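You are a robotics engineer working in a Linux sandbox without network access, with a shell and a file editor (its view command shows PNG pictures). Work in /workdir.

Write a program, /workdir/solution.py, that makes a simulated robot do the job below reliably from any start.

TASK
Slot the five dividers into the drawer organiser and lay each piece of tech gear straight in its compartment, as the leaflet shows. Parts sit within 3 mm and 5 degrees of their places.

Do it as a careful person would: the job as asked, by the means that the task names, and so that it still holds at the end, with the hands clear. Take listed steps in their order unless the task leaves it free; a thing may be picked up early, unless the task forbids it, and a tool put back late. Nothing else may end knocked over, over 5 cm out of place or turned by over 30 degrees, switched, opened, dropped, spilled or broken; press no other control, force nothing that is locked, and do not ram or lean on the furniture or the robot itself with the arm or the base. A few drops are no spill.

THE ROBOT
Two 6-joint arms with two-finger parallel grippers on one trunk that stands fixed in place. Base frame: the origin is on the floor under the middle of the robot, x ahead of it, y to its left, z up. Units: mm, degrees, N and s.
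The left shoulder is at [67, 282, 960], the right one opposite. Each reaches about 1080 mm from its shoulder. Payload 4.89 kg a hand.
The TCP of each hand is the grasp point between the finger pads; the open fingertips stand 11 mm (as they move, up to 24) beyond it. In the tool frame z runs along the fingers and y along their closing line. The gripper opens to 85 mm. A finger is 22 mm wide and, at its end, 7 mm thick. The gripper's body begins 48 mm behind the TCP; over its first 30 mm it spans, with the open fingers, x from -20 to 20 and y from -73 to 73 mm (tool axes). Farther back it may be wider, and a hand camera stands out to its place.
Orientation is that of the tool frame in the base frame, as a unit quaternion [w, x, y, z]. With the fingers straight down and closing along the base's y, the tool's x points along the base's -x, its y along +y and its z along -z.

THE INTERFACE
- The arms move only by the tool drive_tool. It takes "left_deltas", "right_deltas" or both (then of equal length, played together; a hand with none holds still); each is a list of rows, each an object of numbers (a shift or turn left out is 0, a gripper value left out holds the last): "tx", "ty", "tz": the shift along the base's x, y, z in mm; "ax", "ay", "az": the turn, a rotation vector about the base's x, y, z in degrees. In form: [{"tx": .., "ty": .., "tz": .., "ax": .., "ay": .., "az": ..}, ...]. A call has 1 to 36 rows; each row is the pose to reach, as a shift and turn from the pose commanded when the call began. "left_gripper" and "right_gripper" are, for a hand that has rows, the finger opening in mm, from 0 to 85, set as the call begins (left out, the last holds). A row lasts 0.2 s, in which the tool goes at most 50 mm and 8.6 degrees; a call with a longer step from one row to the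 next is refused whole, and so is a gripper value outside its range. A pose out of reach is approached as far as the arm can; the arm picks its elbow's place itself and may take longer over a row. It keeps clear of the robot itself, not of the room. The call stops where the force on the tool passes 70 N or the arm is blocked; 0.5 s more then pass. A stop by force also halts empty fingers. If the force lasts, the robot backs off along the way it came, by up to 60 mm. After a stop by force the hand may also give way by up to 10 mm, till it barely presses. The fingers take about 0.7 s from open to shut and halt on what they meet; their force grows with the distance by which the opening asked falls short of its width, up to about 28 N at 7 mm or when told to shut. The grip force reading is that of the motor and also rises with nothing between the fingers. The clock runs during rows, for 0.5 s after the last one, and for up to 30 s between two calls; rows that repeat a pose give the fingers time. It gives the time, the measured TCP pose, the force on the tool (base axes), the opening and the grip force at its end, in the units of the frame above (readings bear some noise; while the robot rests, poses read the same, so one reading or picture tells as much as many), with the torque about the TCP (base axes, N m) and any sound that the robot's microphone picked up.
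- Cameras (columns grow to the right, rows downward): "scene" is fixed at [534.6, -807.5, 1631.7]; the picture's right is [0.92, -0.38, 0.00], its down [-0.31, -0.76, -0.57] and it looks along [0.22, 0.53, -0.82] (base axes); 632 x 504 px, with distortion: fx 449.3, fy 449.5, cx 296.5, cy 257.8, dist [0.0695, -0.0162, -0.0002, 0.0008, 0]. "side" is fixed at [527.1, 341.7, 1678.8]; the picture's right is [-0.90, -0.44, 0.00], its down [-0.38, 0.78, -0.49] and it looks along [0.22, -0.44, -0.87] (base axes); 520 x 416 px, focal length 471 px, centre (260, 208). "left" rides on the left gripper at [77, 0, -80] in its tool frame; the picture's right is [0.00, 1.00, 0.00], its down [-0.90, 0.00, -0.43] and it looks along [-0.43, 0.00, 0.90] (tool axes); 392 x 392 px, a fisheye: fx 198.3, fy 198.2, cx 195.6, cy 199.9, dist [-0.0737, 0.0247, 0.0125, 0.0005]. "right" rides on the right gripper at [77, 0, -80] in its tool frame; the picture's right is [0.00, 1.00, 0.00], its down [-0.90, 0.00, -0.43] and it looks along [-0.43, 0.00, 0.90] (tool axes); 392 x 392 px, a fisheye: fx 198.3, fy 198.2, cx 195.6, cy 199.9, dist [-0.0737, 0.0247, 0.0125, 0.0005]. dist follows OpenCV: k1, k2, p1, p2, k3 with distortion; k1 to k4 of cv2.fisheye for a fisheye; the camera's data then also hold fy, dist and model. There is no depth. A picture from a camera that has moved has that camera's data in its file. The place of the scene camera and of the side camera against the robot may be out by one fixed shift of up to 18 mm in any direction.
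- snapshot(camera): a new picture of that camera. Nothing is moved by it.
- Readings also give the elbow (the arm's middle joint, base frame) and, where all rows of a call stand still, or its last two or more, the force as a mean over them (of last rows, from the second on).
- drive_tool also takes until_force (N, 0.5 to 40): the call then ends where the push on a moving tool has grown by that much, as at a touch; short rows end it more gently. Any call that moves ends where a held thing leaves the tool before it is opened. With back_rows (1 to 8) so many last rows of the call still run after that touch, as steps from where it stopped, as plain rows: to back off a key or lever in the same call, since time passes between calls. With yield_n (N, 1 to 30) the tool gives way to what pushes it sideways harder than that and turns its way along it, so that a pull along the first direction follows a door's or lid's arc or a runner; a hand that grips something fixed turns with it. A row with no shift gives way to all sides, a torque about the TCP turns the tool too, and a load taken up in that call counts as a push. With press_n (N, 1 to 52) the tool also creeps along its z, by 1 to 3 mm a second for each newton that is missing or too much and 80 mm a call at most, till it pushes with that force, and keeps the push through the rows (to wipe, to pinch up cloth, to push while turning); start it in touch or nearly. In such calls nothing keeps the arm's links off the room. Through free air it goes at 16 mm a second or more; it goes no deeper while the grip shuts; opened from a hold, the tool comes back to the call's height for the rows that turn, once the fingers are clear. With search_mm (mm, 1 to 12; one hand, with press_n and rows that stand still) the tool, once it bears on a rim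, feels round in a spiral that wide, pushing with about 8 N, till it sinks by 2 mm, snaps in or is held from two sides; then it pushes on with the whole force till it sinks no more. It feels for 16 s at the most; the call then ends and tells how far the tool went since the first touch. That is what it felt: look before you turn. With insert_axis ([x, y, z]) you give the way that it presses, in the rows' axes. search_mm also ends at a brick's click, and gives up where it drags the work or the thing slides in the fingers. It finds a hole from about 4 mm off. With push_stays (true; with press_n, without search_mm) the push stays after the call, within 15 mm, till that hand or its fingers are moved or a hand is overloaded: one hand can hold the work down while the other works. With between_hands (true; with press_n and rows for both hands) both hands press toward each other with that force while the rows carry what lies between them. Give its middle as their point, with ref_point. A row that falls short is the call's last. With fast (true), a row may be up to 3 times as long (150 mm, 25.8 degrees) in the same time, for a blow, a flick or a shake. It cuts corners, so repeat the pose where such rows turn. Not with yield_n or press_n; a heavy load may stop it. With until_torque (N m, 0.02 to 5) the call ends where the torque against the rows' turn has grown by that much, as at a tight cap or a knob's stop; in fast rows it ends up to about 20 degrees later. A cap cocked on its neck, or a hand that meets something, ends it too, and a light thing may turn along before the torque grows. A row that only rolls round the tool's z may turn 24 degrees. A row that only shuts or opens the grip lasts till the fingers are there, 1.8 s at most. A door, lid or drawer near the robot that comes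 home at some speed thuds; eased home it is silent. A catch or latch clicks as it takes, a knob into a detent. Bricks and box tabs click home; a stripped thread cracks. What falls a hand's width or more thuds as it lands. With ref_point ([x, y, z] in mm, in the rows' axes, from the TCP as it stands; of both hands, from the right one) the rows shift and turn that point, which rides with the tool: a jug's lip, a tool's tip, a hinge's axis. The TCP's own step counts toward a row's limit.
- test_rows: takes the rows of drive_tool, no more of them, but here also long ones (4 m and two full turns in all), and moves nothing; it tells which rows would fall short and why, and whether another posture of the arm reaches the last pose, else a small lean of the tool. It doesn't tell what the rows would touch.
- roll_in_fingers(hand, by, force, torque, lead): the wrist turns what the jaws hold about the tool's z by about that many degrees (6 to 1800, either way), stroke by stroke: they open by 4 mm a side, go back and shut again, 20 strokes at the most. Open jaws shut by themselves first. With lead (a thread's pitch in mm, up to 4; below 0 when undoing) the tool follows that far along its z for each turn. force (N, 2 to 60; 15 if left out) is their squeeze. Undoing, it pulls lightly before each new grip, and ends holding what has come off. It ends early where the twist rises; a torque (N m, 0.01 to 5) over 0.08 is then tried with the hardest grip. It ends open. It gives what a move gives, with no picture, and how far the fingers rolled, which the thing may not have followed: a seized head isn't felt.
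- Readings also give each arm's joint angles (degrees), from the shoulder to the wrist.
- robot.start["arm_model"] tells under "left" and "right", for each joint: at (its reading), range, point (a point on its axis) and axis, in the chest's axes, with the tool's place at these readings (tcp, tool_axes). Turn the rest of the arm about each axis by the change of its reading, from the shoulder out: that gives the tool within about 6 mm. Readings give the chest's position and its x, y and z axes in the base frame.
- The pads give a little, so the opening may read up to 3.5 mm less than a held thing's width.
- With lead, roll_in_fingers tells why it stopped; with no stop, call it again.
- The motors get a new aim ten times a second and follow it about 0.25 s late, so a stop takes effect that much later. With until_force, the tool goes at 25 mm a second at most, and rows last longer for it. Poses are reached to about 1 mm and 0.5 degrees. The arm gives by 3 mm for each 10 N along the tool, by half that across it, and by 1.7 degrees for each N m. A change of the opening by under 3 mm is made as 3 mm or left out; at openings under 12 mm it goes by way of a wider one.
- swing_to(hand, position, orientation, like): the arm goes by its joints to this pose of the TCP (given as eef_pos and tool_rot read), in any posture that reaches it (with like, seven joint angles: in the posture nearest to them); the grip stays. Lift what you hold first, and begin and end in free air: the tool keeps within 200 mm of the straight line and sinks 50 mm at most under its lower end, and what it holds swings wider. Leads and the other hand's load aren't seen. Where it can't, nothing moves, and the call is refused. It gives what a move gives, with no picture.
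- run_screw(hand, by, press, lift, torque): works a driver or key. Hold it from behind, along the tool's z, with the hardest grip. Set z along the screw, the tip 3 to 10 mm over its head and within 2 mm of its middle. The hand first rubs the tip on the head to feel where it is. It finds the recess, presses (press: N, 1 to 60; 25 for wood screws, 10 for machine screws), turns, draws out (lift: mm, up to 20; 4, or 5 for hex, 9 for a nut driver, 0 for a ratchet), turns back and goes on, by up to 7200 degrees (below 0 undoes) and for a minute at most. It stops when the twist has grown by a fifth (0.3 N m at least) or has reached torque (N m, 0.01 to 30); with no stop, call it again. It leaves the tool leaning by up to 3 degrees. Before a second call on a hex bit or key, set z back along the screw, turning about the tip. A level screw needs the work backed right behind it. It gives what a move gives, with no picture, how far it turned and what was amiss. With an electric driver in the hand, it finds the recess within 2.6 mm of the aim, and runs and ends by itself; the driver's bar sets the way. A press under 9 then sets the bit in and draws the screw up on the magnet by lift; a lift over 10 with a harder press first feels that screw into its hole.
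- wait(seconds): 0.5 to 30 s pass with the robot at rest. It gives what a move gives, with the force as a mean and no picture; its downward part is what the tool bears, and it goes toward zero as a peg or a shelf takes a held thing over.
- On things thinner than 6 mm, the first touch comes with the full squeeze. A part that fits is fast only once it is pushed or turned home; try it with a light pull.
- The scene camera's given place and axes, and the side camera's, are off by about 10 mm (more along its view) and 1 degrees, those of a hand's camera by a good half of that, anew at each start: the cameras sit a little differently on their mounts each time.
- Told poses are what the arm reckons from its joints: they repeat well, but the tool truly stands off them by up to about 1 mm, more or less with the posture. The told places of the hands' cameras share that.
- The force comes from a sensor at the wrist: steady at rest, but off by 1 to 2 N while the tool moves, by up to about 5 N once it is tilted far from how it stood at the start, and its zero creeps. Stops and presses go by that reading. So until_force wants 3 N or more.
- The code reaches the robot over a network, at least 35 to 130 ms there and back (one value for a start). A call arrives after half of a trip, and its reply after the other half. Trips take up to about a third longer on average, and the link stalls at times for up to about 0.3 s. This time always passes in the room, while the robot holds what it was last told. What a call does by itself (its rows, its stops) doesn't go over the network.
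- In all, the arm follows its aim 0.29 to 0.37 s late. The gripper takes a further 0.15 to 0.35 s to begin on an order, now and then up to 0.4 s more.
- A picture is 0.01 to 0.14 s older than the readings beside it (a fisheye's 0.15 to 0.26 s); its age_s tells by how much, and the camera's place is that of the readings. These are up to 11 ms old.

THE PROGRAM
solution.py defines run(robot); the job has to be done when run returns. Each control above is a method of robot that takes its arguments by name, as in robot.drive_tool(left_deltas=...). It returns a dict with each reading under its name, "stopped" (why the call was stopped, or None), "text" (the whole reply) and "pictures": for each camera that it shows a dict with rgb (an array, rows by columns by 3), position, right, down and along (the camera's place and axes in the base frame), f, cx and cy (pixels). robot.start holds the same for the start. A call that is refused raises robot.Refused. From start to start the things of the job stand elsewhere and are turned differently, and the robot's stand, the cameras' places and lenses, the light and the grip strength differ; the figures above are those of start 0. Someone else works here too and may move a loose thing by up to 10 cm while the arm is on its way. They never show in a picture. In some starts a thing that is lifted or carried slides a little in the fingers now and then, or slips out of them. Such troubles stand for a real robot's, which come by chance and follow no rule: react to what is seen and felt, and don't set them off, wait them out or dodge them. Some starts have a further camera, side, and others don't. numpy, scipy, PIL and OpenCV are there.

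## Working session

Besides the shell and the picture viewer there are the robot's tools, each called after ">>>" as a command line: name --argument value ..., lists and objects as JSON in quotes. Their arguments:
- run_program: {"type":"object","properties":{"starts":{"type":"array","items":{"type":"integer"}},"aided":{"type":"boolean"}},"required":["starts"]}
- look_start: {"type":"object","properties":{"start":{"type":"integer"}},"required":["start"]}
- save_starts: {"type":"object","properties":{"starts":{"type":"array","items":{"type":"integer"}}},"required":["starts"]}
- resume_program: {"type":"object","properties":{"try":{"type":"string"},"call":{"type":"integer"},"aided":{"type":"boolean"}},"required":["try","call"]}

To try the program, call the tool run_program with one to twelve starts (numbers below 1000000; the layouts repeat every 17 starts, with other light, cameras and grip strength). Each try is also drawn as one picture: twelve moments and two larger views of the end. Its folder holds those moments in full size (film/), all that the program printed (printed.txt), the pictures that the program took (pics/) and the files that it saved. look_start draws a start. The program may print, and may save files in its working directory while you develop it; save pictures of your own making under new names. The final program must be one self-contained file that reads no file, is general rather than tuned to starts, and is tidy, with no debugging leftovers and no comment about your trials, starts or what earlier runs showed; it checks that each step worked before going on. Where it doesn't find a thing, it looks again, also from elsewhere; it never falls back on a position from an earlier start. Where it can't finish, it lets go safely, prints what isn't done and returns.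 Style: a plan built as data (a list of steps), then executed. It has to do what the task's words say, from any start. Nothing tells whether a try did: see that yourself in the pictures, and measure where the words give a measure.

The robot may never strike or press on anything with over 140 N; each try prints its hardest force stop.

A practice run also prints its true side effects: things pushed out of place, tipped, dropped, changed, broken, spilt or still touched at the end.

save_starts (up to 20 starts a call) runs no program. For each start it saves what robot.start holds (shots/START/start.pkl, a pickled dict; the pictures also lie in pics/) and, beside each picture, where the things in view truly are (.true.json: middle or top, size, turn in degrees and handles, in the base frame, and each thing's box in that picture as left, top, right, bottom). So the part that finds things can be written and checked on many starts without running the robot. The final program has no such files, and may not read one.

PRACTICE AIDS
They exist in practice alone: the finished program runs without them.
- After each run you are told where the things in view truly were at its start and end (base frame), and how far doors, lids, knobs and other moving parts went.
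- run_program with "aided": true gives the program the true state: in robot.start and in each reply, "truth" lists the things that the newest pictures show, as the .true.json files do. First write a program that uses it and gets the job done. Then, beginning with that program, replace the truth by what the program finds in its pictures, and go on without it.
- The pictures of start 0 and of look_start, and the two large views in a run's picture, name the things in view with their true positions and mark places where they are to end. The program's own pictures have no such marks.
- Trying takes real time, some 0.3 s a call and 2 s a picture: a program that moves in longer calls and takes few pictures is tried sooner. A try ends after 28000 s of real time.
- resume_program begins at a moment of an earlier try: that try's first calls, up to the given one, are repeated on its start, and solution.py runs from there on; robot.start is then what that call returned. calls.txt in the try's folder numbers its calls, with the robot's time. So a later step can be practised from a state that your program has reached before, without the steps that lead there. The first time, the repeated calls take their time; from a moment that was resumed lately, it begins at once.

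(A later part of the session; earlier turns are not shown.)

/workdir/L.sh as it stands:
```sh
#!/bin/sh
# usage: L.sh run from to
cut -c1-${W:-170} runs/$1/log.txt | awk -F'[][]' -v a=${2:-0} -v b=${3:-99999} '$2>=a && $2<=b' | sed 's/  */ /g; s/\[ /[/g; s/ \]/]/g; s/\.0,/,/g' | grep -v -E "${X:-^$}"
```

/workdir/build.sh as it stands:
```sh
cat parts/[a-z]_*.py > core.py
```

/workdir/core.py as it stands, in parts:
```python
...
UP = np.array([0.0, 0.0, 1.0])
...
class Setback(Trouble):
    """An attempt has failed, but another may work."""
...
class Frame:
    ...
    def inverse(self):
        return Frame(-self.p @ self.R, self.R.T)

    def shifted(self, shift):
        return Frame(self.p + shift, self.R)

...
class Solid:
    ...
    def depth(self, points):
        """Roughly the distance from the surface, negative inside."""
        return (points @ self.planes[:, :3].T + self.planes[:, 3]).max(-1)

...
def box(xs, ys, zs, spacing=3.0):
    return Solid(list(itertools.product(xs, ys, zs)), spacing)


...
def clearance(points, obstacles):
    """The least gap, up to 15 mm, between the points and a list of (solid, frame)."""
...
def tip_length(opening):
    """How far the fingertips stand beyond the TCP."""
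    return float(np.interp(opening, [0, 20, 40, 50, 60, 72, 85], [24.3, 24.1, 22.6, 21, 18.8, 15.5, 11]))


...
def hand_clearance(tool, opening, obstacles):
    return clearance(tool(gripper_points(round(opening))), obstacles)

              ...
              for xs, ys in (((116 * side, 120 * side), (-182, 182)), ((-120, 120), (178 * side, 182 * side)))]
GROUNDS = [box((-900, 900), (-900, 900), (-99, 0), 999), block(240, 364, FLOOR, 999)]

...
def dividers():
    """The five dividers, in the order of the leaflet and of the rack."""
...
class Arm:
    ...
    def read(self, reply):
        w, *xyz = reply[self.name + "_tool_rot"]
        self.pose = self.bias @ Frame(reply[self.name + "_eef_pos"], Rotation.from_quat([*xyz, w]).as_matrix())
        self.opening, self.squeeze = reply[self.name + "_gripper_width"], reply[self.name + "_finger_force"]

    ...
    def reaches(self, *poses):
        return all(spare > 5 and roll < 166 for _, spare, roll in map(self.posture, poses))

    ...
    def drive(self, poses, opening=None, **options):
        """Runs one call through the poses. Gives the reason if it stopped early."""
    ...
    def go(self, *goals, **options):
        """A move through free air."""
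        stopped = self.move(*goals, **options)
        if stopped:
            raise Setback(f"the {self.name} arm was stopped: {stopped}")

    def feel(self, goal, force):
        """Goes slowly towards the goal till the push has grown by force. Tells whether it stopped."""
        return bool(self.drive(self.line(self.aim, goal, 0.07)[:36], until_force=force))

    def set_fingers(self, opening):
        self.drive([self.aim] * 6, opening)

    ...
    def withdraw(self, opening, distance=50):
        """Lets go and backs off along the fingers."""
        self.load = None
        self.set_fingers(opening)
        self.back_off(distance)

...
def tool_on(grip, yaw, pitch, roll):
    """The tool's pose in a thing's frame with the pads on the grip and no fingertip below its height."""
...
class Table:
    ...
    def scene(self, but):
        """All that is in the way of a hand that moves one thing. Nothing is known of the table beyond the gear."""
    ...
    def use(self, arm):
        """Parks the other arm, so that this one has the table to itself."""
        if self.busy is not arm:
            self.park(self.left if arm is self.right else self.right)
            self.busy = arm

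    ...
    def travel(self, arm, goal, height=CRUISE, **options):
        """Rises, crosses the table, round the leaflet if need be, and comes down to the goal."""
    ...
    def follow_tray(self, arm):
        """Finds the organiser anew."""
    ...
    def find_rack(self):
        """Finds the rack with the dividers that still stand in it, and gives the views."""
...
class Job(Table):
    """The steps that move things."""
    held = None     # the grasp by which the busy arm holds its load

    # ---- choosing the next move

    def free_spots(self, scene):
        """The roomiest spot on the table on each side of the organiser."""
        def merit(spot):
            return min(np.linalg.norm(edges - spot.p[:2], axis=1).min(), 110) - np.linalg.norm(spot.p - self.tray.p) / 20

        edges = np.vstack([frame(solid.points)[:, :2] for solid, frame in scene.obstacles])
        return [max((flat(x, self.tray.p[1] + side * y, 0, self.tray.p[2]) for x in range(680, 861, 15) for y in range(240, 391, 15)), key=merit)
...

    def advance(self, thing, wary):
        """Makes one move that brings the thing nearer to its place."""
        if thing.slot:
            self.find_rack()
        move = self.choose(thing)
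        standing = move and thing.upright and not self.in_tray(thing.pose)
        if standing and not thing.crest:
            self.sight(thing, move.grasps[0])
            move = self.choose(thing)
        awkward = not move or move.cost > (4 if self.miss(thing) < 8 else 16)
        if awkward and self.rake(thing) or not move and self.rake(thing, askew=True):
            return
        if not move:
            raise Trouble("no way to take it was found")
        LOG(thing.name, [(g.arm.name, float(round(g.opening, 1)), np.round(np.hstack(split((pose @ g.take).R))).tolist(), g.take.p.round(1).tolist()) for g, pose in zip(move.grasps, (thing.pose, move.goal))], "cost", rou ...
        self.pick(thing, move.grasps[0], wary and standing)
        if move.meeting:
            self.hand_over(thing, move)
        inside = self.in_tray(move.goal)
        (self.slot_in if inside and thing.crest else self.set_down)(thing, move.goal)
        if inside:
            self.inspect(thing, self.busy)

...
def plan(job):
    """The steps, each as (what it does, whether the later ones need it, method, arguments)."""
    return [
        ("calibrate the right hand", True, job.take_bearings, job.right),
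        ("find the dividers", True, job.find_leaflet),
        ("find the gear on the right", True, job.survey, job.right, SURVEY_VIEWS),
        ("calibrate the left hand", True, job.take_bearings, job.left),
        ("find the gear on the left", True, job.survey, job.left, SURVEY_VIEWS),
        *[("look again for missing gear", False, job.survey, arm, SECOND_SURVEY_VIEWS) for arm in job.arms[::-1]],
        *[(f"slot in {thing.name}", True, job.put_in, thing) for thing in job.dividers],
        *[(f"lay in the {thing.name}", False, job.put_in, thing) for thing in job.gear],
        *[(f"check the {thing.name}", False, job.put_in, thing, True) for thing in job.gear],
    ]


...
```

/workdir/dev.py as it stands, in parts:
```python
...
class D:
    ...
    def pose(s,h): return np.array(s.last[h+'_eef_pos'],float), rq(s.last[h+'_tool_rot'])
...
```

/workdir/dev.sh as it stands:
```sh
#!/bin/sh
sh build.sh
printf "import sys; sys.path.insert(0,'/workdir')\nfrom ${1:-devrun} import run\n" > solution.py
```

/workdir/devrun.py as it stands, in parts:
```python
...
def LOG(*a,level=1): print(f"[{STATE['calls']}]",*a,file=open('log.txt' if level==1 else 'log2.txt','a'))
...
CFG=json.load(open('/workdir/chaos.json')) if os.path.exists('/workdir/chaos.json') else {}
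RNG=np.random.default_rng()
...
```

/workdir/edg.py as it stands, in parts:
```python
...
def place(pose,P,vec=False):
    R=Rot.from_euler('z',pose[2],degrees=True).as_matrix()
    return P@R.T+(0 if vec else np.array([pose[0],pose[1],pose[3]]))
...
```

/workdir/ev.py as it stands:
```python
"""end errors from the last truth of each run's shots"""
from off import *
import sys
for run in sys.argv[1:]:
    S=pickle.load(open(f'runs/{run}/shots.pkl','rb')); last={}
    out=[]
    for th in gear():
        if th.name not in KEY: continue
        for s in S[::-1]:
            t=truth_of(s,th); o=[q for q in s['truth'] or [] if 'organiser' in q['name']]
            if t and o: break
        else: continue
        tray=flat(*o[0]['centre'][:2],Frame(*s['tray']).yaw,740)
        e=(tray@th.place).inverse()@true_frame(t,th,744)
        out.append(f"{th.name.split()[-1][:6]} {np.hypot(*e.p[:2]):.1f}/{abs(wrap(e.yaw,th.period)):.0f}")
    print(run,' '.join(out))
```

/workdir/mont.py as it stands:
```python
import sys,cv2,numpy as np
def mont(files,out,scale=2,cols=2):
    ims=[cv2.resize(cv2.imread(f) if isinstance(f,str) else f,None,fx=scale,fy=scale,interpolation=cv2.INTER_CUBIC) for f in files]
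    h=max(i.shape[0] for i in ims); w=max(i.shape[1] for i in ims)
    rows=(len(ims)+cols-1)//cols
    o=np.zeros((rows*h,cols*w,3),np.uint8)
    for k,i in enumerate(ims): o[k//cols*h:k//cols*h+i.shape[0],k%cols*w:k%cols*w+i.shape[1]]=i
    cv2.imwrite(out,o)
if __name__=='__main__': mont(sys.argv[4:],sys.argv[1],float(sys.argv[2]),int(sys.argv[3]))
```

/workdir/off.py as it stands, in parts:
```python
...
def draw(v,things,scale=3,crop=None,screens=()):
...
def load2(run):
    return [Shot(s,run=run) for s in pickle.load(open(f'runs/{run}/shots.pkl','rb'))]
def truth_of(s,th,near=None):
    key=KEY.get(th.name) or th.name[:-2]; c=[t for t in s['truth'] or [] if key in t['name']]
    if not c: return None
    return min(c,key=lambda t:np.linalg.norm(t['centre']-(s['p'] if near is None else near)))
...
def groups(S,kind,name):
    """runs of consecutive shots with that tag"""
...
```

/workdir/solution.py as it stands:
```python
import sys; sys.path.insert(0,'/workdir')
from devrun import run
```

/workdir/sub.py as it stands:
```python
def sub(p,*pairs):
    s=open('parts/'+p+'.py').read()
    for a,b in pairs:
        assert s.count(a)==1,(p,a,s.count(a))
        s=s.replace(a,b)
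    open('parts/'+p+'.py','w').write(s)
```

>>> run_program --starts '[2,5,9]' --aided true

```text
start 2: the program ran to its end; ended at 2619 s after 905 calls; force stops 0; side effects: none; picture: runs/040_start2/film.png
truly, at the start (base frame, mm): drawer organiser middle [732.0, -202.0, 757.0], turned -89.0 degrees; long divider middle [882.0, -192.0, 758.0], turned -89.0 degrees; long divider middle [906.0, -191.0, 758.0], turned -89.0 degrees; short divider middle [930.0, -191.0, 758.0], turned -89.0 degrees; short divider middle [954.0, -191.0, 758.0], turned -89.0 degrees; short divider middle [978.0, -190.0, 758.0], turned -89.0 degrees; pink travel mouse middle [751.0, -442.0, 755.0], turned -3.0 degrees; green clip microphone carton middle [722.0, 41.0, 757.0], turned -4.0 degrees; purple power bank middle [692.0, 155.0, 752.0], turned -176.0 degrees; mini shotgun microphone middle [814.0, -593.0, 757.0], turned 72.0 degrees; white watch strap carton middle [882.0, 205.0, 752.0], turned -49.0 degrees; folded red tripod middle [977.0, -541.0, 753.0], turned 86.0 degrees; blue phone clamp middle [966.0, 54.0, 756.0], turned 90.0 degrees; orange battery case middle [892.0, -682.0, 750.0], turned 97.0 degrees; grey action camera middle [634.0, -582.0, 761.0], turned 145.0 degrees; yellow card safe middle [873.0, 69.0, 750.0], turned -96.0 degrees
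truly, at the end (base frame, mm): drawer organiser middle [733.0, -206.0, 757.0], turned -89.0 degrees; long divider middle [701.0, -206.0, 758.0], turned -89.0 degrees; long divider middle [765.0, -205.0, 758.0], turned -89.0 degrees; short divider middle [732.0, -141.0, 758.0], turned -179.0 degrees; short divider middle [733.0, -206.0, 758.0], turned 1.0 degrees; short divider middle [735.0, -270.0, 758.0], turned 1.0 degrees; pink travel mouse middle [657.0, -85.0, 759.0], turned -88.0 degrees; green clip microphone carton middle [806.0, -83.0, 761.0], turned -89.0 degrees; purple power bank middle [810.0, -327.0, 756.0], turned -88.0 degrees; mini shotgun microphone middle [661.0, -329.0, 762.0], turned -89.0 degrees; white watch strap carton middle [730.0, -84.0, 756.0], turned -87.0 degrees; folded red tripod middle [735.0, -326.0, 757.0], turned -89.0 degrees; blue phone clamp middle [657.0, -176.0, 760.0], turned -179.0 degrees; orange battery case middle [807.0, -172.0, 754.0], turned -179.0 degrees; grey action camera middle [659.0, -239.0, 765.0], turned 1.0 degrees; yellow card safe middle [809.0, -237.0, 754.0], turned -179.0 degrees
long divider 2: it slipped out of the fingers
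short divider 2: it slipped out of the fingers
white carton: it slipped out of the fingers
mouse: it slipped out of the fingers
battery case: it seems to have been moved
charger: it slipped out of the fingers
card safe: it slipped out of the fingers
earbud case: it slipped out of the fingers
power bank: it slipped out of the fingers
microphone: it slipped out of the fingers
All is in place.

start 5: the program ran to its end; ended at 2202 s after 782 calls; force stops 0; side effects: none; picture: runs/040_start5/film.png
truly, at the start (base frame, mm): drawer organiser middle [730.0, -212.0, 757.0], turned -95.0 degrees; long divider middle [890.0, -210.0, 758.0], turned -90.0 degrees; long divider middle [914.0, -210.0, 758.0], turned -90.0 degrees; short divider middle [938.0, -210.0, 758.0], turned -90.0 degrees; short divider middle [962.0, -210.0, 758.0], turned -90.0 degrees; short divider middle [986.0, -210.0, 758.0], turned -90.0 degrees; pink travel mouse middle [697.0, -517.0, 755.0], turned 1.0 degrees; green clip microphone carton middle [711.0, 101.0, 757.0], turned -159.0 degrees; purple power bank middle [970.0, 75.0, 752.0], turned -92.0 degrees; mini shotgun microphone middle [642.0, -624.0, 757.0], turned 104.0 degrees; white watch strap carton middle [843.0, 93.0, 752.0], turned -144.0 degrees; folded red tripod middle [859.0, -676.0, 753.0], turned -155.0 degrees; blue phone clamp middle [618.0, 85.0, 756.0], turned -72.0 degrees; orange battery case middle [764.0, -682.0, 750.0], turned -174.0 degrees; grey action camera middle [893.0, -554.0, 761.0], turned 41.0 degrees; yellow card safe middle [849.0, 186.0, 750.0], turned 28.0 degrees
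truly, at the end (base frame, mm): drawer organiser middle [731.0, -215.0, 757.0], turned -95.0 degrees; long divider middle [699.0, -212.0, 758.0], turned -95.0 degrees; long divider middle [763.0, -218.0, 758.0], turned -96.0 degrees; short divider middle [737.0, -151.0, 758.0], turned 175.0 degrees; short divider middle [731.0, -215.0, 758.0], turned 175.0 degrees; short divider middle [725.0, -280.0, 758.0], turned -5.0 degrees; pink travel mouse middle [667.0, -87.0, 759.0], turned -94.0 degrees; green clip microphone carton middle [817.0, -100.0, 761.0], turned -95.0 degrees; purple power bank middle [794.0, -344.0, 756.0], turned -95.0 degrees; mini shotgun microphone middle [645.0, -330.0, 761.0], turned -95.0 degrees; white watch strap carton middle [743.0, -92.0, 756.0], turned 85.0 degrees; folded red tripod middle [719.0, -334.0, 757.0], turned -95.0 degrees; blue phone clamp middle [660.0, -176.0, 760.0], turned -5.0 degrees; orange battery case middle [808.0, -190.0, 754.0], turned 175.0 degrees; grey action camera middle [653.0, -240.0, 765.0], turned -5.0 degrees; yellow card safe middle [803.0, -253.0, 754.0], turned -6.0 degrees
short divider 3: it slipped out of the fingers
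green carton: it slipped out of the fingers
mouse: it slipped out of the fingers
charger: it slipped out of the fingers
card safe: it slipped out of the fingers
action camera: it slipped out of the fingers
action camera: it slipped out of the fingers
power bank: it slipped out of the fingers
tripod: it slipped out of the fingers
All is in place.

start 9: the program ran to its end; ended at 514 s after 172 calls; force stops 0; side effects: none; picture: runs/040_start9/film.png
truly, at the start (base frame, mm): drawer organiser middle [736.0, -110.0, 757.0], turned -90.0 degrees; long divider middle [883.0, -113.0, 758.0], turned -88.0 degrees; long divider middle [907.0, -112.0, 758.0], turned -88.0 degrees; short divider middle [931.0, -112.0, 758.0], turned -88.0 degrees; short divider middle [955.0, -111.0, 758.0], turned -88.0 degrees; short divider middle [979.0, -110.0, 758.0], turned -88.0 degrees; pink travel mouse middle [625.0, -412.0, 755.0], turned 96.0 degrees; green clip microphone carton middle [695.0, 145.0, 757.0], turned 22.0 degrees; purple power bank middle [872.0, 145.0, 752.0], turned 88.0 degrees; mini shotgun microphone middle [970.0, -404.0, 757.0], turned -10.0 degrees; white watch strap carton middle [725.0, 282.0, 752.0], turned -17.0 degrees; folded red tripod middle [926.0, -542.0, 753.0], turned 170.0 degrees; blue phone clamp middle [797.0, 132.0, 756.0], turned -9.0 degrees; orange battery case middle [719.0, -378.0, 750.0], turned -33.0 degrees; grey action camera middle [840.0, -358.0, 761.0], turned -23.0 degrees; yellow card safe middle [952.0, 221.0, 750.0], turned -37.0 degrees
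truly, at the end (base frame, mm): drawer organiser middle [743.0, -111.0, 757.0], turned -90.0 degrees; long divider middle [865.0, -113.0, 754.0], turned -90.0 degrees; long divider middle [907.0, -112.0, 758.0], turned -88.0 degrees; short divider middle [931.0, -112.0, 758.0], turned -88.0 degrees; short divider middle [955.0, -111.0, 758.0], turned -88.0 degrees; short divider middle [979.0, -110.0, 758.0], turned -88.0 degrees; pink travel mouse middle [625.0, -412.0, 755.0], turned 96.0 degrees; green clip microphone carton middle [695.0, 145.0, 757.0], turned 22.0 degrees; purple power bank middle [872.0, 145.0, 752.0], turned 88.0 degrees; mini shotgun microphone middle [970.0, -404.0, 757.0], turned -10.0 degrees; white watch strap carton middle [725.0, 282.0, 752.0], turned -17.0 degrees; folded red tripod middle [926.0, -542.0, 753.0], turned 170.0 degrees; blue phone clamp middle [797.0, 132.0, 756.0], turned -9.0 degrees; orange battery case middle [719.0, -378.0, 750.0], turned -33.0 degrees; grey action camera middle [840.0, -358.0, 761.0], turned -23.0 degrees; yellow card safe middle [952.0, 221.0, 750.0], turned -37.0 degrees
long divider 1: it slipped out of the fingers
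long divider 1: it slipped out of the fingers
long divider 1: the fingers didn't close on it
Couldn't slot in long divider 1: no way to take it was found
Not in place: long divider 1, long divider 2, short divider 1, short divider 2, short divider 3, green carton, white carton, mouse, battery case, charger, phone clamp, card safe, earbud case, action camera, power bank, tripod, microphone
```

```bash
cd /workdir; python ev.py 040_start2 040_start5; W=230 ./L.sh 040_start9 80; for s in 2 5; do echo == $s; W=210 X="closed False|hover|sight|tray |narrow|release|over|shifts|down|rack|TRAY|check [27].*[0-9]$|check.*None|STOP|SETBACK it sl|cost [0-2]\.. to" ./L.sh 040_start$s 82; grep "check.*tilt" runs/040_start$s/log.txt; done
```

```text
040_start2 carton 0.5/0 carton 0.7/2 mouse 1.3/1 case 0.7/0 clamp 0.7/0 safe 0.6/0 camera 0.6/0 bank 0.5/1 tripod 1.0/0 microp 0.8/0
040_start5 carton 0.5/0 carton 1.7/0 mouse 0.8/1 case 0.7/0 clamp 0.7/0 safe 0.9/1 camera 0.4/0 bank 0.6/0 tripod 1.1/0 microp 0.5/0
[81] survey [] [0, 0, 0, 0, 0, 0, 0, None, 0, None, 0, 0]
[90] rack [-0.1 -0. 0.] -0.08 0.93
[90] long divider 1 [('right', 11, [92, 0, -0, 0.0], [0, 0, 32.3])] cost 0.7 to [-32. 0. 4.] [0. 0. 1.]
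[92] hover [0.4 0.2 0.] 0.0 0.98
[94] closed False [0.8 0. 0.4] 4.0 4 37.5
[95] STOP stopped in row 3 (right hand): the held thing left the tool; the commanded pose is now the measured one
[95] SETBACK it slipped out of the fingers
[107] tray [0. 0.3 0.] -0.04 0.88
[107] hunt [882. -112. 739.] -> [132.4 -2.9 13.4] [0.02 -0.98 -0.2] 90 merit 1.14 truth [-0.8 2.2 -1.9] -0 tilt 119 vs 102
[107] long divider 1 [('right', 44.9, [90, 1, 0, -0.0], [-36, -25.7, 11.4]), ('left', 24, [-90, 0, -0, 0.0], [18, 0, 32.3])] cost 7.0 to [-32. 0. 4.] [0. 0. 1.]
[110] closed False [0.6 -0.2 0.7] 28.4 28.0 39.4
[111] SETBACK it slipped out of the fingers
[123] tray [4.4 -0.3 0.] 0.38 0.85
[132] TRAY [4.1 -0.4 0.] 0.43 1.0
[132] hunt [866. -149. 739.] -> [129.5 -2.8 14.9] [-0. 0.98 -0.22] -90 merit 0.91 truth [1.5 -2.9 -2.4] -0 tilt 136 vs 103
[132] long divider 1 [('right', 38, [90, 0, -13, 0.0], [-36, 22.3, 14.0]), ('left', 24, [-90, 0, -0, 0.0], [18, 0, 32.3])] cost 2.1 to [-32. 0. 4.] [0. 0. 1.]
[135] closed False [-0.6 -0. -0.1] 18.8 28.0 1.4
[137] SETBACK the fingers didn't close on it
[149] tray [-0.2 0.3 0.] -0.22 0.53
[158] TRAY [3.3 0.3 0.] -0.15 0.99
[158] hunt [869. -112. 739.] -> [149.4 1.1 24.1] [-0. -0.91 -0.4] 91 merit 0.58 truth [-4.8 11. -11.3] 1
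[169] tray [0.6 0.1 0.] -0.11 0.79
[169] hunt [910. -198. 739.] -> [122.3 -3.4 14.] [-0. 0. 1.] 90 merit 0.96 truth [-0.8 0. 0.6] -0 tilt 180 vs 0
[169] GAVE UP slot in long divider 1 no way to take it was found
[172] end, cpu 114 pictures 65 t 513.5
== 2
[129] CHAOS drop at 5 of 6
[142] hunt [764. -203. 740.] -> [48.6 -0.3 18.] [-0. -0. 1.] 91 merit 1.27 truth [1.2 -0.9 0.] -0
[214] CHAOS drop at 16 of 21
[226] hunt [761. -202. 740.] -> [37.2 -12.6 34.9] [-0.01 -1. 0.01] -163 merit 1.2 truth [-0.3 -0.1 -0.2] 0 tilt 90 vs 90
[273] short divider 3 [('right', 18.9, [-88, 20, -3, 0.0], [4.5, -0.9, 35.0])] cost 3.1 to [-0. -64. 4.] [0. 0. 1.]
[328] CHAOS drop at 7 of 12
[341] hunt [768. -9. 740.] -> [45.8 221.2 30.4] [0.35 -0.13 0.93] -65 merit 1.18 truth [-0.2 0.3 -0.3] 0 tilt 23 vs 22
[341] white carton [('left', 47.6, [-63, 3, -7, 0.0], [16.2, -3.2, 35.2])] cost 10.0 to [-0. 122. 4.] [0. 0. 1.]
[368] CHAOS drop at 12 of 19
[380] hunt [684. -189. 740.] -> [-41.7 0.9 46.1] [0.05 0.04 1.] -51 merit 1.26 truth [0.4 0.9 0.8] 1
[402] SETBACK it seems to have been moved
[413] hunt [892. -682. 740.] -> [202.4 -434.5 10.] [0. 0. 1.] 96 merit 1.53 truth [0.5 -0.8 0.] 1
[443] CHAOS drop at 7 of 9
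[457] hunt [732. -171. 740.] -> [6.1 16.7 22.] [-0. -0. 1.] 1 merit 1.24 truth None
[457] charger [('left', 47.9, [1, -16, -0, 0.0], [0, 3.4, 47.5])] cost 9.4 to [0. 32. 4.] [0. 0. 1.]
[506] charger [('right', 32, [2, 0, -0, 0.0], [0, 0, 35.4])] cost 6.1 to [0. 32. 4.] [0. 0. 1.]
[527] phone clamp [('left', 47.8, [-90, -20, -8, 0.0], [4.2, 1.6, 31.2])] cost 5.4 to [-75. 32. 4.] [0. 0. 1.]
[556] CHAOS drop at 14 of 20
[568] hunt [819. -176. 740.] -> [93.4 42. 40.8] [-0.17 0.06 0.98] -158 merit 1.21 truth [-0.2 0.1 0.2] -0 tilt 10 vs 10
[591] CHAOS drop at 18 of 27
[604] hunt [773. -302. 740.] -> [49.9 -119.8 20.] [0. -1. -0.] -86 merit 1.2 truth None
[604] earbud case [('right', 57.9, [4, -0, 0, 0.0], [0, -10, 17.3]), ('left', 52, [0, 0, -0, 0.0], [0, 0, 28.2])] cost 4.3 to [118. 298. 0.] [0. 0. 1.]
[644] action camera [('right', 40, [-35, 0, -0, 0.0], [-11, 3, 41.7])] cost 3.7 to [-44. -299. 0.] [0. 0. 1.]
[680] CHAOS drop at 18 of 20
[693] hunt [811. -326. 740.] -> [66.6 -103.8 30.9] [-0.36 0. 0.93] -90 merit 1.35 truth [-0.5 1. -0.1] 0 tilt 20 vs 21
[693] power bank [('right', 64.9, [-89, 1, 4, -0.0], [-9.4, 0.7, 30.5])] cost 5.0 to [75. -122. 4.] [0. 0. 1.]
[739] CHAOS drop at 36 of 44
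[752] hunt [681. -368. 740.] -> [-47.1 -163.2 50.6] [0.03 0.02 1.] -124 merit 1.5 truth [-0.4 0.7 0.4] 0 tilt 2 vs 2
[813] charger [('right', 32, [2, 0, -0, 0.0], [0, 0, 35.4])] cost 6.2 to [0. 32. 4.] [0. 0. 1.]
[844] charger [('left', 32, [-89, 0, -0, 0.0], [0, 0, 35.4])] cost 5.6 to [-0. 32. 4.] [0. 0. 1.]
[905] end, cpu 310 pictures 262 t 2619.4
== 5
[227] short divider 3 [('right', 18.9, [-89, 20, -4, 0.0], [4.5, -0.9, 35.0])] cost 3.1 to [0. -64. 4.] [0. 0. 1.]
[233] CHAOS drop at 18 of 20
[245] hunt [729. -280. 740.] -> [-0.5 -68.1 31.4] [-0.06 -0.35 0.94] 168 merit 0.84 truth [-1.1 -0.4 -0.1] 0 tilt 20 vs 20
[256] hunt [691. -301. 740.] -> [-0.3 -68.2 31.1] [-0.06 -0.35 0.94] 168 merit 0.92 truth [-0.9 -0.6 0.1] 0 tilt 20 vs 21
[291] CHAOS drop at 9 of 14
[304] hunt [792. -56. 740.] -> [46.2 225.3 33.2] [-0.4 -0.01 0.92] 85 merit 1.25 truth [-0.1 -1.3 0.3] 0 tilt 24 vs 24
[375] hunt [700. -412. 740.] -> [-9.2 -233.9 15.5] [-0. 0. 1.] -17 merit 1.52 truth [0.6 0.5 0.] -2
[422] CHAOS drop at 11 of 23
[435] hunt [741. -90. 740.] -> [-9.5 140.2 47.2] [0.02 0.01 1.] 137 merit 1.28 truth None
[481] CHAOS drop at 15 of 16
[493] hunt [798. -253. 740.] -> [75.4 -30.4 14.5] [0. 0. 1.] -6 merit 1.51 truth [0.9 -1. -0.] -0
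[531] hunt [883. -558. 740.] -> [193.2 -323. 21.] [-0. -0. 1.] 41 merit 1.47 truth [-0.1 -1. 0.5] -0
[539] CHAOS drop at 12 of 15
[551] hunt [658. -257. 740.] -> [-47.5 -67.3 53.4] [-0.01 -0.06 1.] 0 merit 1.36 truth [0.6 0.3 0.1] 0
[570] power bank [('left', 65.8, [-93, -20, -7, 0.0], [-3.4, -1.3, 32.4])] cost 7.5 to [-33. 298. 0.] [0. 0. 1.]
[576] CHAOS drop at 18 of 22
[588] hunt [743. 84. 740.] -> [-2.3 315.3 12.] [0. 0. 1.] -43 merit 1.43 truth [0.8 1.9 0.5] -1
[633] CHAOS drop at 9 of 13
[646] hunt [738. -394. 740.] -> [29.7 -221.4 28.2] [-0.47 0.06 0.88] -88 merit 1.42 truth [0.2 0.1 1.1] -0 tilt 27 vs 28
[782] end, cpu 293 pictures 253 t 2201.8
```

View /workdir/runs/040_start9/film.png

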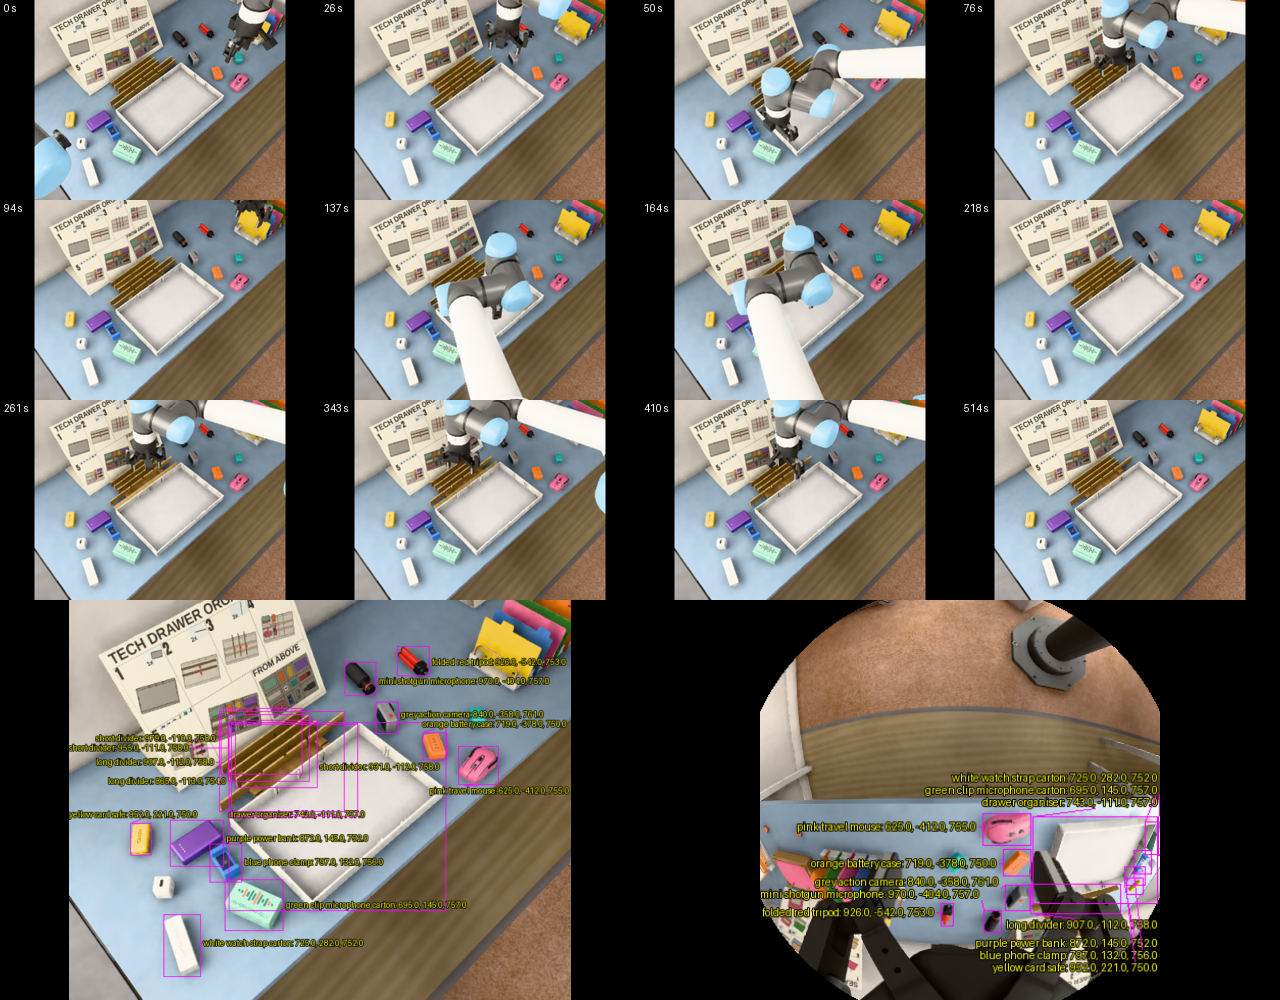

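```bash
cd /workdir; cat > t38.py <<'E'
from off import *
S=load2('040_start9'); th=dividers()[0]
G=groups(S,'lost',th.name)
ims=[]
for g in G[:2]:
    t=truth_of(g[0],th,np.array([865,-112,750])); print(t); print([q for q in g[0]['truth'] if 'organ' in q['name']])
    c=np.array(t['centre'],float)
    ims+=[draw(s['view'],[],3,(c,75)) for s in (g[0],g[1],g[2])]
cv2.imwrite('v1.png',np.vstack([np.hstack(ims[k:k+3]) for k in range(0,len(ims),3)]))
E
python t38.py; grep -E "^\[107\]" runs/040_start9/log2.txt | cut -c1-150
```

```text
{'name': 'long divider', 'centre': [870.0, -113.0, 751.0], 'size': [354.0, 4.0, 28.0], 'yaw': -90.0, 'tilt': 119, 'foot_top_z': [740.0, 761.0]}
[{'name': 'drawer organiser', 'centre': [736.0, -110.0, 757.0], 'size': [364.0, 240.0, 34.0], 'yaw': -90.0, 'tilt': 0, 'foot_top_z': [740.0, 774.0]}]
{'name': 'long divider', 'centre': [865.0, -113.0, 754.0], 'size': [354.0, 4.0, 28.0], 'yaw': -90.0, 'tilt': 180, 'foot_top_z': [740.0, 768.0]}
[{'name': 'drawer organiser', 'centre': [743.0, -111.0, 757.0], 'size': [364.0, 240.0, 34.0], 'yaw': -90.0, 'tilt': 0, 'foot_top_z': [740.0, 774.0]}]
[107]        0.88 share 0.56 fill 0.89 marks 0.00 unreal 0.03 [ 872. -120.  769.] [-0.02  0.49  0.87] -90 False
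[107]        0.85 share 0.53 fill 0.89 marks 0.00 unreal 0.04 [ 873. -124.  769.] [-0.02  0.46  0.89] -90 False
[107]        0.57 share 0.60 fill 0.72 marks 0.00 unreal 0.32 [ 895. -108.  762.] [-0.02  0.91 -0.4 ] -90 False
[107]        0.56 share 0.59 fill 0.72 marks 0.00 unreal 0.32 [ 895. -107.  762.] [-0.02  0.91 -0.41] -90 False
[107]        0.73 share 0.45 fill 0.90 marks 0.00 unreal 0.08 [ 875. -114.  763.] [-0.01  0.35  0.94] -90 False
[107]        0.39 share 0.38 fill 0.82 marks 0.00 unreal 0.32 [ 873. -151.  786.] [-0.25  0.32  0.91] -88 False
[107]        0.86 share 0.54 fill 0.89 marks 0.00 unreal 0.03 [ 872. -117.  768.] [-0.01  0.56  0.83] -90 False
[107]        0.86 share 0.52 fill 0.86 marks 0.00 unreal 0.00 [ 869. -112.  751.] [0.01 0.79 0.62] 90 False
[107]        0.57 share 0.60 fill 0.73 marks 0.00 unreal 0.32 [ 895. -111.  762.] [0.01 0.92 0.4 ] 90 False
[107]        0.50 share 0.47 fill 0.89 marks 0.00 unreal 0.32 [ 871. -112.  748.] [0.02 0.58 0.82] 90 False
[107]        0.56 share 0.59 fill 0.72 marks 0.00 unreal 0.32 [ 895. -107.  762.] [-0.02  0.91 -0.41] -90 False
[107]        0.88 share 0.56 fill 0.89 marks 0.00 unreal 0.03 [ 872. -117.  768.] [-0.01  0.54  0.84] -90 False
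[107]        0.94 share 0.69 fill 0.83 marks 0.00 unreal 0.08 [ 867. -112.  754.] [0.02 0.99 0.11] 90 False
[107]        0.29 share 0.28 fill 0.82 marks 0.00 unreal 0.32 [ 877. -198.  766.] [-0.63  0.18  0.75] -87 False
[107]        0.56 share 0.59 fill 0.72 marks 0.00 unreal 0.32 [ 895. -106.  762.] [-0.02  0.92 -0.4 ] -90 False
[107]        0.46 share 0.43 fill 0.89 marks 0.00 unreal 0.32 [877. -95. 748.] [0.16 0.29 0.94] -91 False
[107]        0.56 share 0.59 fill 0.72 marks 0.00 unreal 0.32 [ 895. -112.  762.] [-0.02  0.91 -0.41] -90 False
[107]        0.30 share 0.28 fill 0.83 marks 0.00 unreal 0.32 [880. -35. 744.] [0.65 0.08 0.76] -95 False
[107]        0.59 share 0.54 fill 0.72 marks 0.00 unreal 0.24 [ 894. -109.  763.] [0.01 0.87 0.49] 90 False
[107]        0.57 share 0.60 fill 0.72 marks 0.00 unreal 0.32 [ 895. -100.  762.] [-0.02  0.91 -0.41] -90 False
[107]        1.14 share 0.81 fill 0.83 marks 0.00 unreal 0.00 [ 868. -112.  753.] [ 0.02 -0.98 -0.2 ] 90 False
[107]        1.14 share 0.81 fill 0.83 marks 0.00 unreal 0.00 [ 868. -112.  753.] [-0.02  0.98 -0.21] -90 False
[107]        0.92 share 0.67 fill 0.83 marks 0.00 unreal 0.08 [ 867. -112.  755.] [-0.02 -1.    0.08] -90 False
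[107]        0.92 share 0.67 fill 0.83 marks 0.00 unreal 0.08 [ 867. -112.  755.] [0.02 1.   0.08] 90 False
[107]        0.85 share 0.53 fill 0.89 marks 0.00 unreal 0.03 [ 872. -117.  768.] [-0.01 -0.54 -0.84] -90 False
[107]        0.86 share 0.53 fill 0.89 marks 0.00 unreal 0.03 [ 872. -117.  768.] [ 0.01  0.54 -0.84] 90 False
[107]        0.89 share 0.56 fill 0.89 marks 0.00 unreal 0.03 [ 871. -117.  768.] [ 0.01 -0.57  0.82] 90 False
[107]        0.88 share 0.55 fill 0.89 marks 0.00 unreal 0.03 [ 871. -117.  768.] [-0.01  0.57  0.82] -90 False
[107]        0.85 share 0.53 fill 0.89 marks 0.00 unreal 0.03 [ 872. -120.  769.] [-0.02 -0.49 -0.87] -90 False
[107]        0.85 share 0.53 fill 0.89 marks 0.00 unreal 0.03 [ 872. -120.  769.] [ 0.02  0.49 -0.87] 90 False
[107]        0.90 share 0.57 fill 0.89 marks 0.00 unreal 0.03 [ 872. -120.  769.] [ 0.02 -0.5   0.87] 90 False
[107]        0.89 share 0.57 fill 0.89 marks 0.00 unreal 0.03 [ 872. -120.  769.] [-0.02  0.5   0.87] -90 False
```

View /workdir/v1.png

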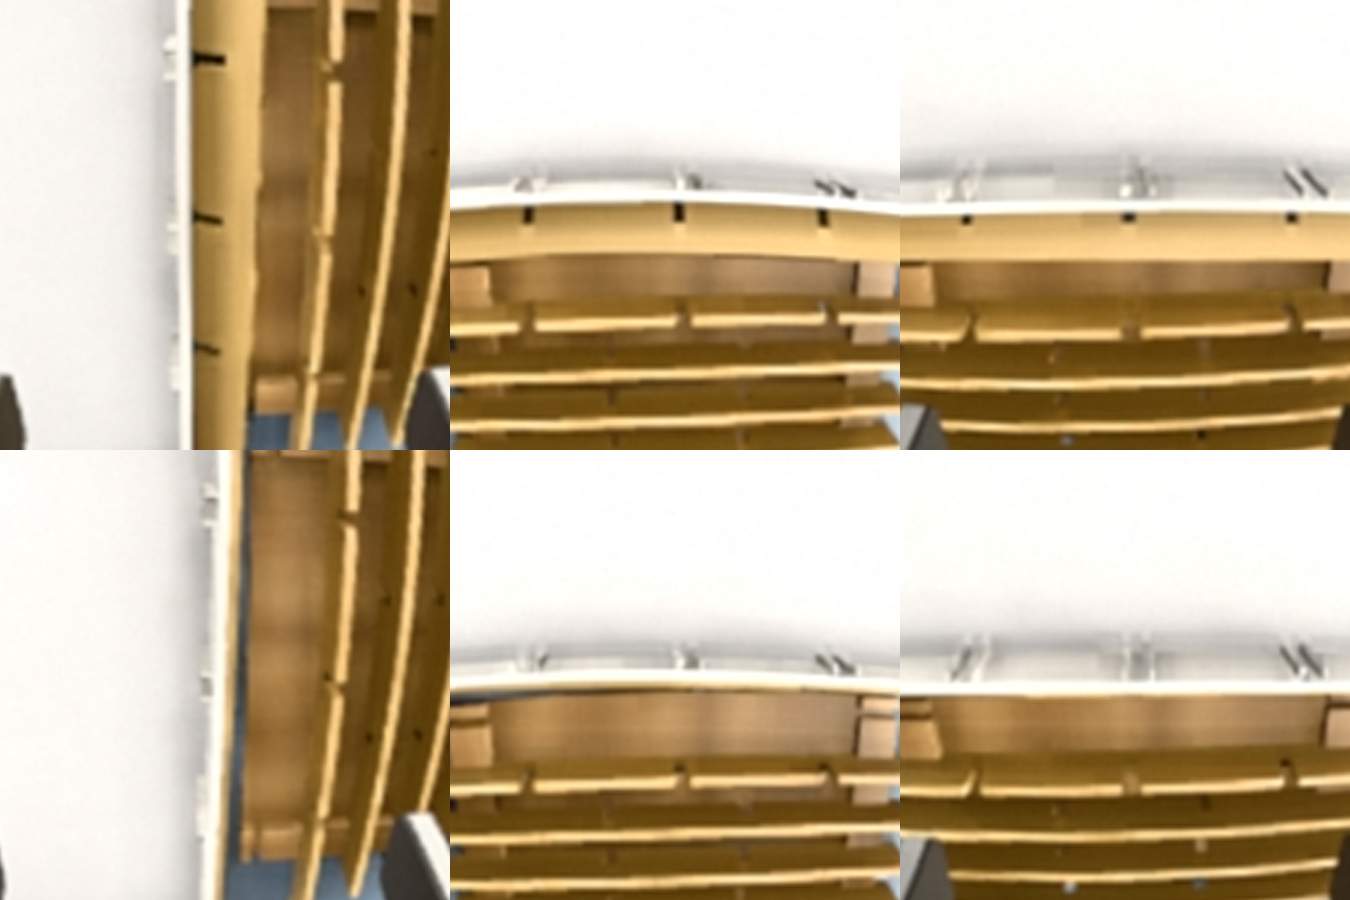

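```bash
cd /workdir && python - <<'E'
from sub import sub
sub('f_grasps',("""    if tool.R[2, 2] > -0.55 or not arm.reaches(tool, tool.shifted(35 * UP)) \\
            or hand_clearance(tool, grasp.width, scene.grounds) < 0.2 or hand_clearance(tool, grasp.width, scene.obstacles) < -0.5:
        return None
""","""    between = tool([(x, y, tip_length(grasp.width) - 2) for x in (-9, 9) for y in np.linspace(-0.5, 0.5, 30) * grasp.width])
    if tool.R[2, 2] > -0.55 or not arm.reaches(tool, tool.shifted(35 * UP)) or clearance(between, scene.obstacles) < -0.8 \\
            or hand_clearance(tool, grasp.width, scene.grounds) < 0.2 or hand_clearance(tool, grasp.width, scene.obstacles) < -0.5:
        return None
"""))
sub('h_job',("""    held = None     # the grasp by which the busy arm holds its load
""","""    held = None     # the grasp by which the busy arm holds its load
    drawn = 0       # how far the organiser has been drawn away from the rack
"""),
("""    def advance(self, thing, wary):
        \"\"\"Makes one move that brings the thing nearer to its place.\"\"\"
        if thing.slot:
            self.find_rack()
""","""    def slide_tray(self, distance):
        \"\"\"Takes the organiser by its near wall and slides it this far towards the rack.\"\"\"
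        arm, tool = self.right, self.tray @ tool_on((-118, 32, 4, 18), 90, 0, 0)
        self.use(arm)
        self.travel(arm, tool.shifted(25 * UP), opening=24)
        if not arm.feel(tool, 6):
            arm.set_fingers(0)
        gripped = 2 < arm.opening < 8
        if gripped:
            arm.go(tool.shifted(distance * self.tray.R[:, 0]), speed=0.08)
            self.drawn -= distance
        LOG("  slide", distance, arm.opening)
        arm.withdraw(24)
        self.follow_tray(arm)
        if not gripped:
            raise Setback("the fingers didn't close on the organiser's wall")

    def return_tray(self):
        if self.drawn:
            self.slide_tray(min(self.drawn, self.tray.inverse()(self.rack.p)[0] - 150))

    def advance(self, thing, wary):
        \"\"\"Makes one move that brings the thing nearer to its place.\"\"\"
        if thing.slot:
            self.find_rack()
        elif thing.crest and not self.drawn and BEHIND_TRAY.depth(self.tray.inverse()(thing.pose(thing.middle))) < 0:
            thing.pose, thing.last = None, thing.pose(thing.middle)
            return self.slide_tray(-45)
"""),
("""        *[(f"lay in the {thing.name}",""","""        ("put the organiser back if it had to make room", False, job.return_tray),
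        *[(f"lay in the {thing.name}","""))
sub('c_things',("""GROUNDS = [""","""BEHIND_TRAY = box((119, 146), (-182, 182), (0, 26), 999)     # too narrow a gap for the fingers
GROUNDS = ["""))
E
cat > exp10.py <<'E'
"""only the dividers"""
import devrun, core
_plan=core.plan
core.plan=lambda job:[s for s in _plan(job) if not s[0].startswith(('lay in','check the'))]
run=devrun.run
E
echo '{"gear":0,"dividers":0.8,"from":0.0,"to":0.4,"each":1}' > chaos.json; sed -n '/^def chaos/,/^core.Job/p' devrun.py; sh dev.sh exp10; python -c "import core"
```

```text
def chaos(real):
  def f(job,thing,goal):
    """test only: lets go of the thing somewhere on the way"""
    n=STATE.setdefault('drops',{}); grasp=job.held; arm=grasp.arm
    if n.get(thing.name,0)<CFG.get('each',1) and RNG.random()<CFG.get('dividers' if thing.crest else 'gear',0):
        n[thing.name]=n.get(thing.name,0)+1
        end=(goal@grasp.hold).shifted(52*core.UP); start=arm.aim.at_height(end.p[2]); rows=arm.line(start,end,.7)
        k=int(len(rows)*min(1.0,RNG.uniform(CFG.get('from',0.15),CFG.get('to',1.1)))); k=max(k,1)
        job.travel(arm,rows[k-1]); LOG('  CHAOS drop at',k,'of',len(rows))
        arm.load=None
        arm.drive(rows[k:k+2]+[rows[min(k+1,len(rows)-1)]]*5,min(85,grasp.width+22))
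        raise core.Setback('it slipped out of the fingers')
    return real(job,thing,goal)
  return f
core.Job.set_down=chaos(core.Job.set_down); core.Job.slot_in=chaos(core.Job.slot_in)
```

```bash
cd /workdir && python - <<'E'
s=open('devrun.py').read()
s=s.replace("""        end=(goal@grasp.hold)""","""        if thing.crest and RNG.random()<CFG.get('gap',0):
            x=RNG.uniform(124,152)-job.tray.inverse()((arm.aim@grasp.hold.inverse()).p)[0]; x=min(x,0)
            up=arm.aim.shifted(5*core.UP); arm.go(up); LOG('  CHAOS gap drop',round(x))
            arm.load=None; arm.go(up.shifted((x+4)*job.tray.R[:,0])); arm.drive([up.shifted((x-k)*job.tray.R[:,0]) for k in (-4,-3,-2,0,3,6,9)],grasp.width+14)
            raise core.Setback('it slipped out of the fingers')
        end=(goal@grasp.hold)""")
open('devrun.py','w').write(s)
E
echo '{"gear":0,"dividers":0.7,"from":0.0,"to":0.4,"each":1,"gap":0.8}' > chaos.json
```

```text
(no output)
```

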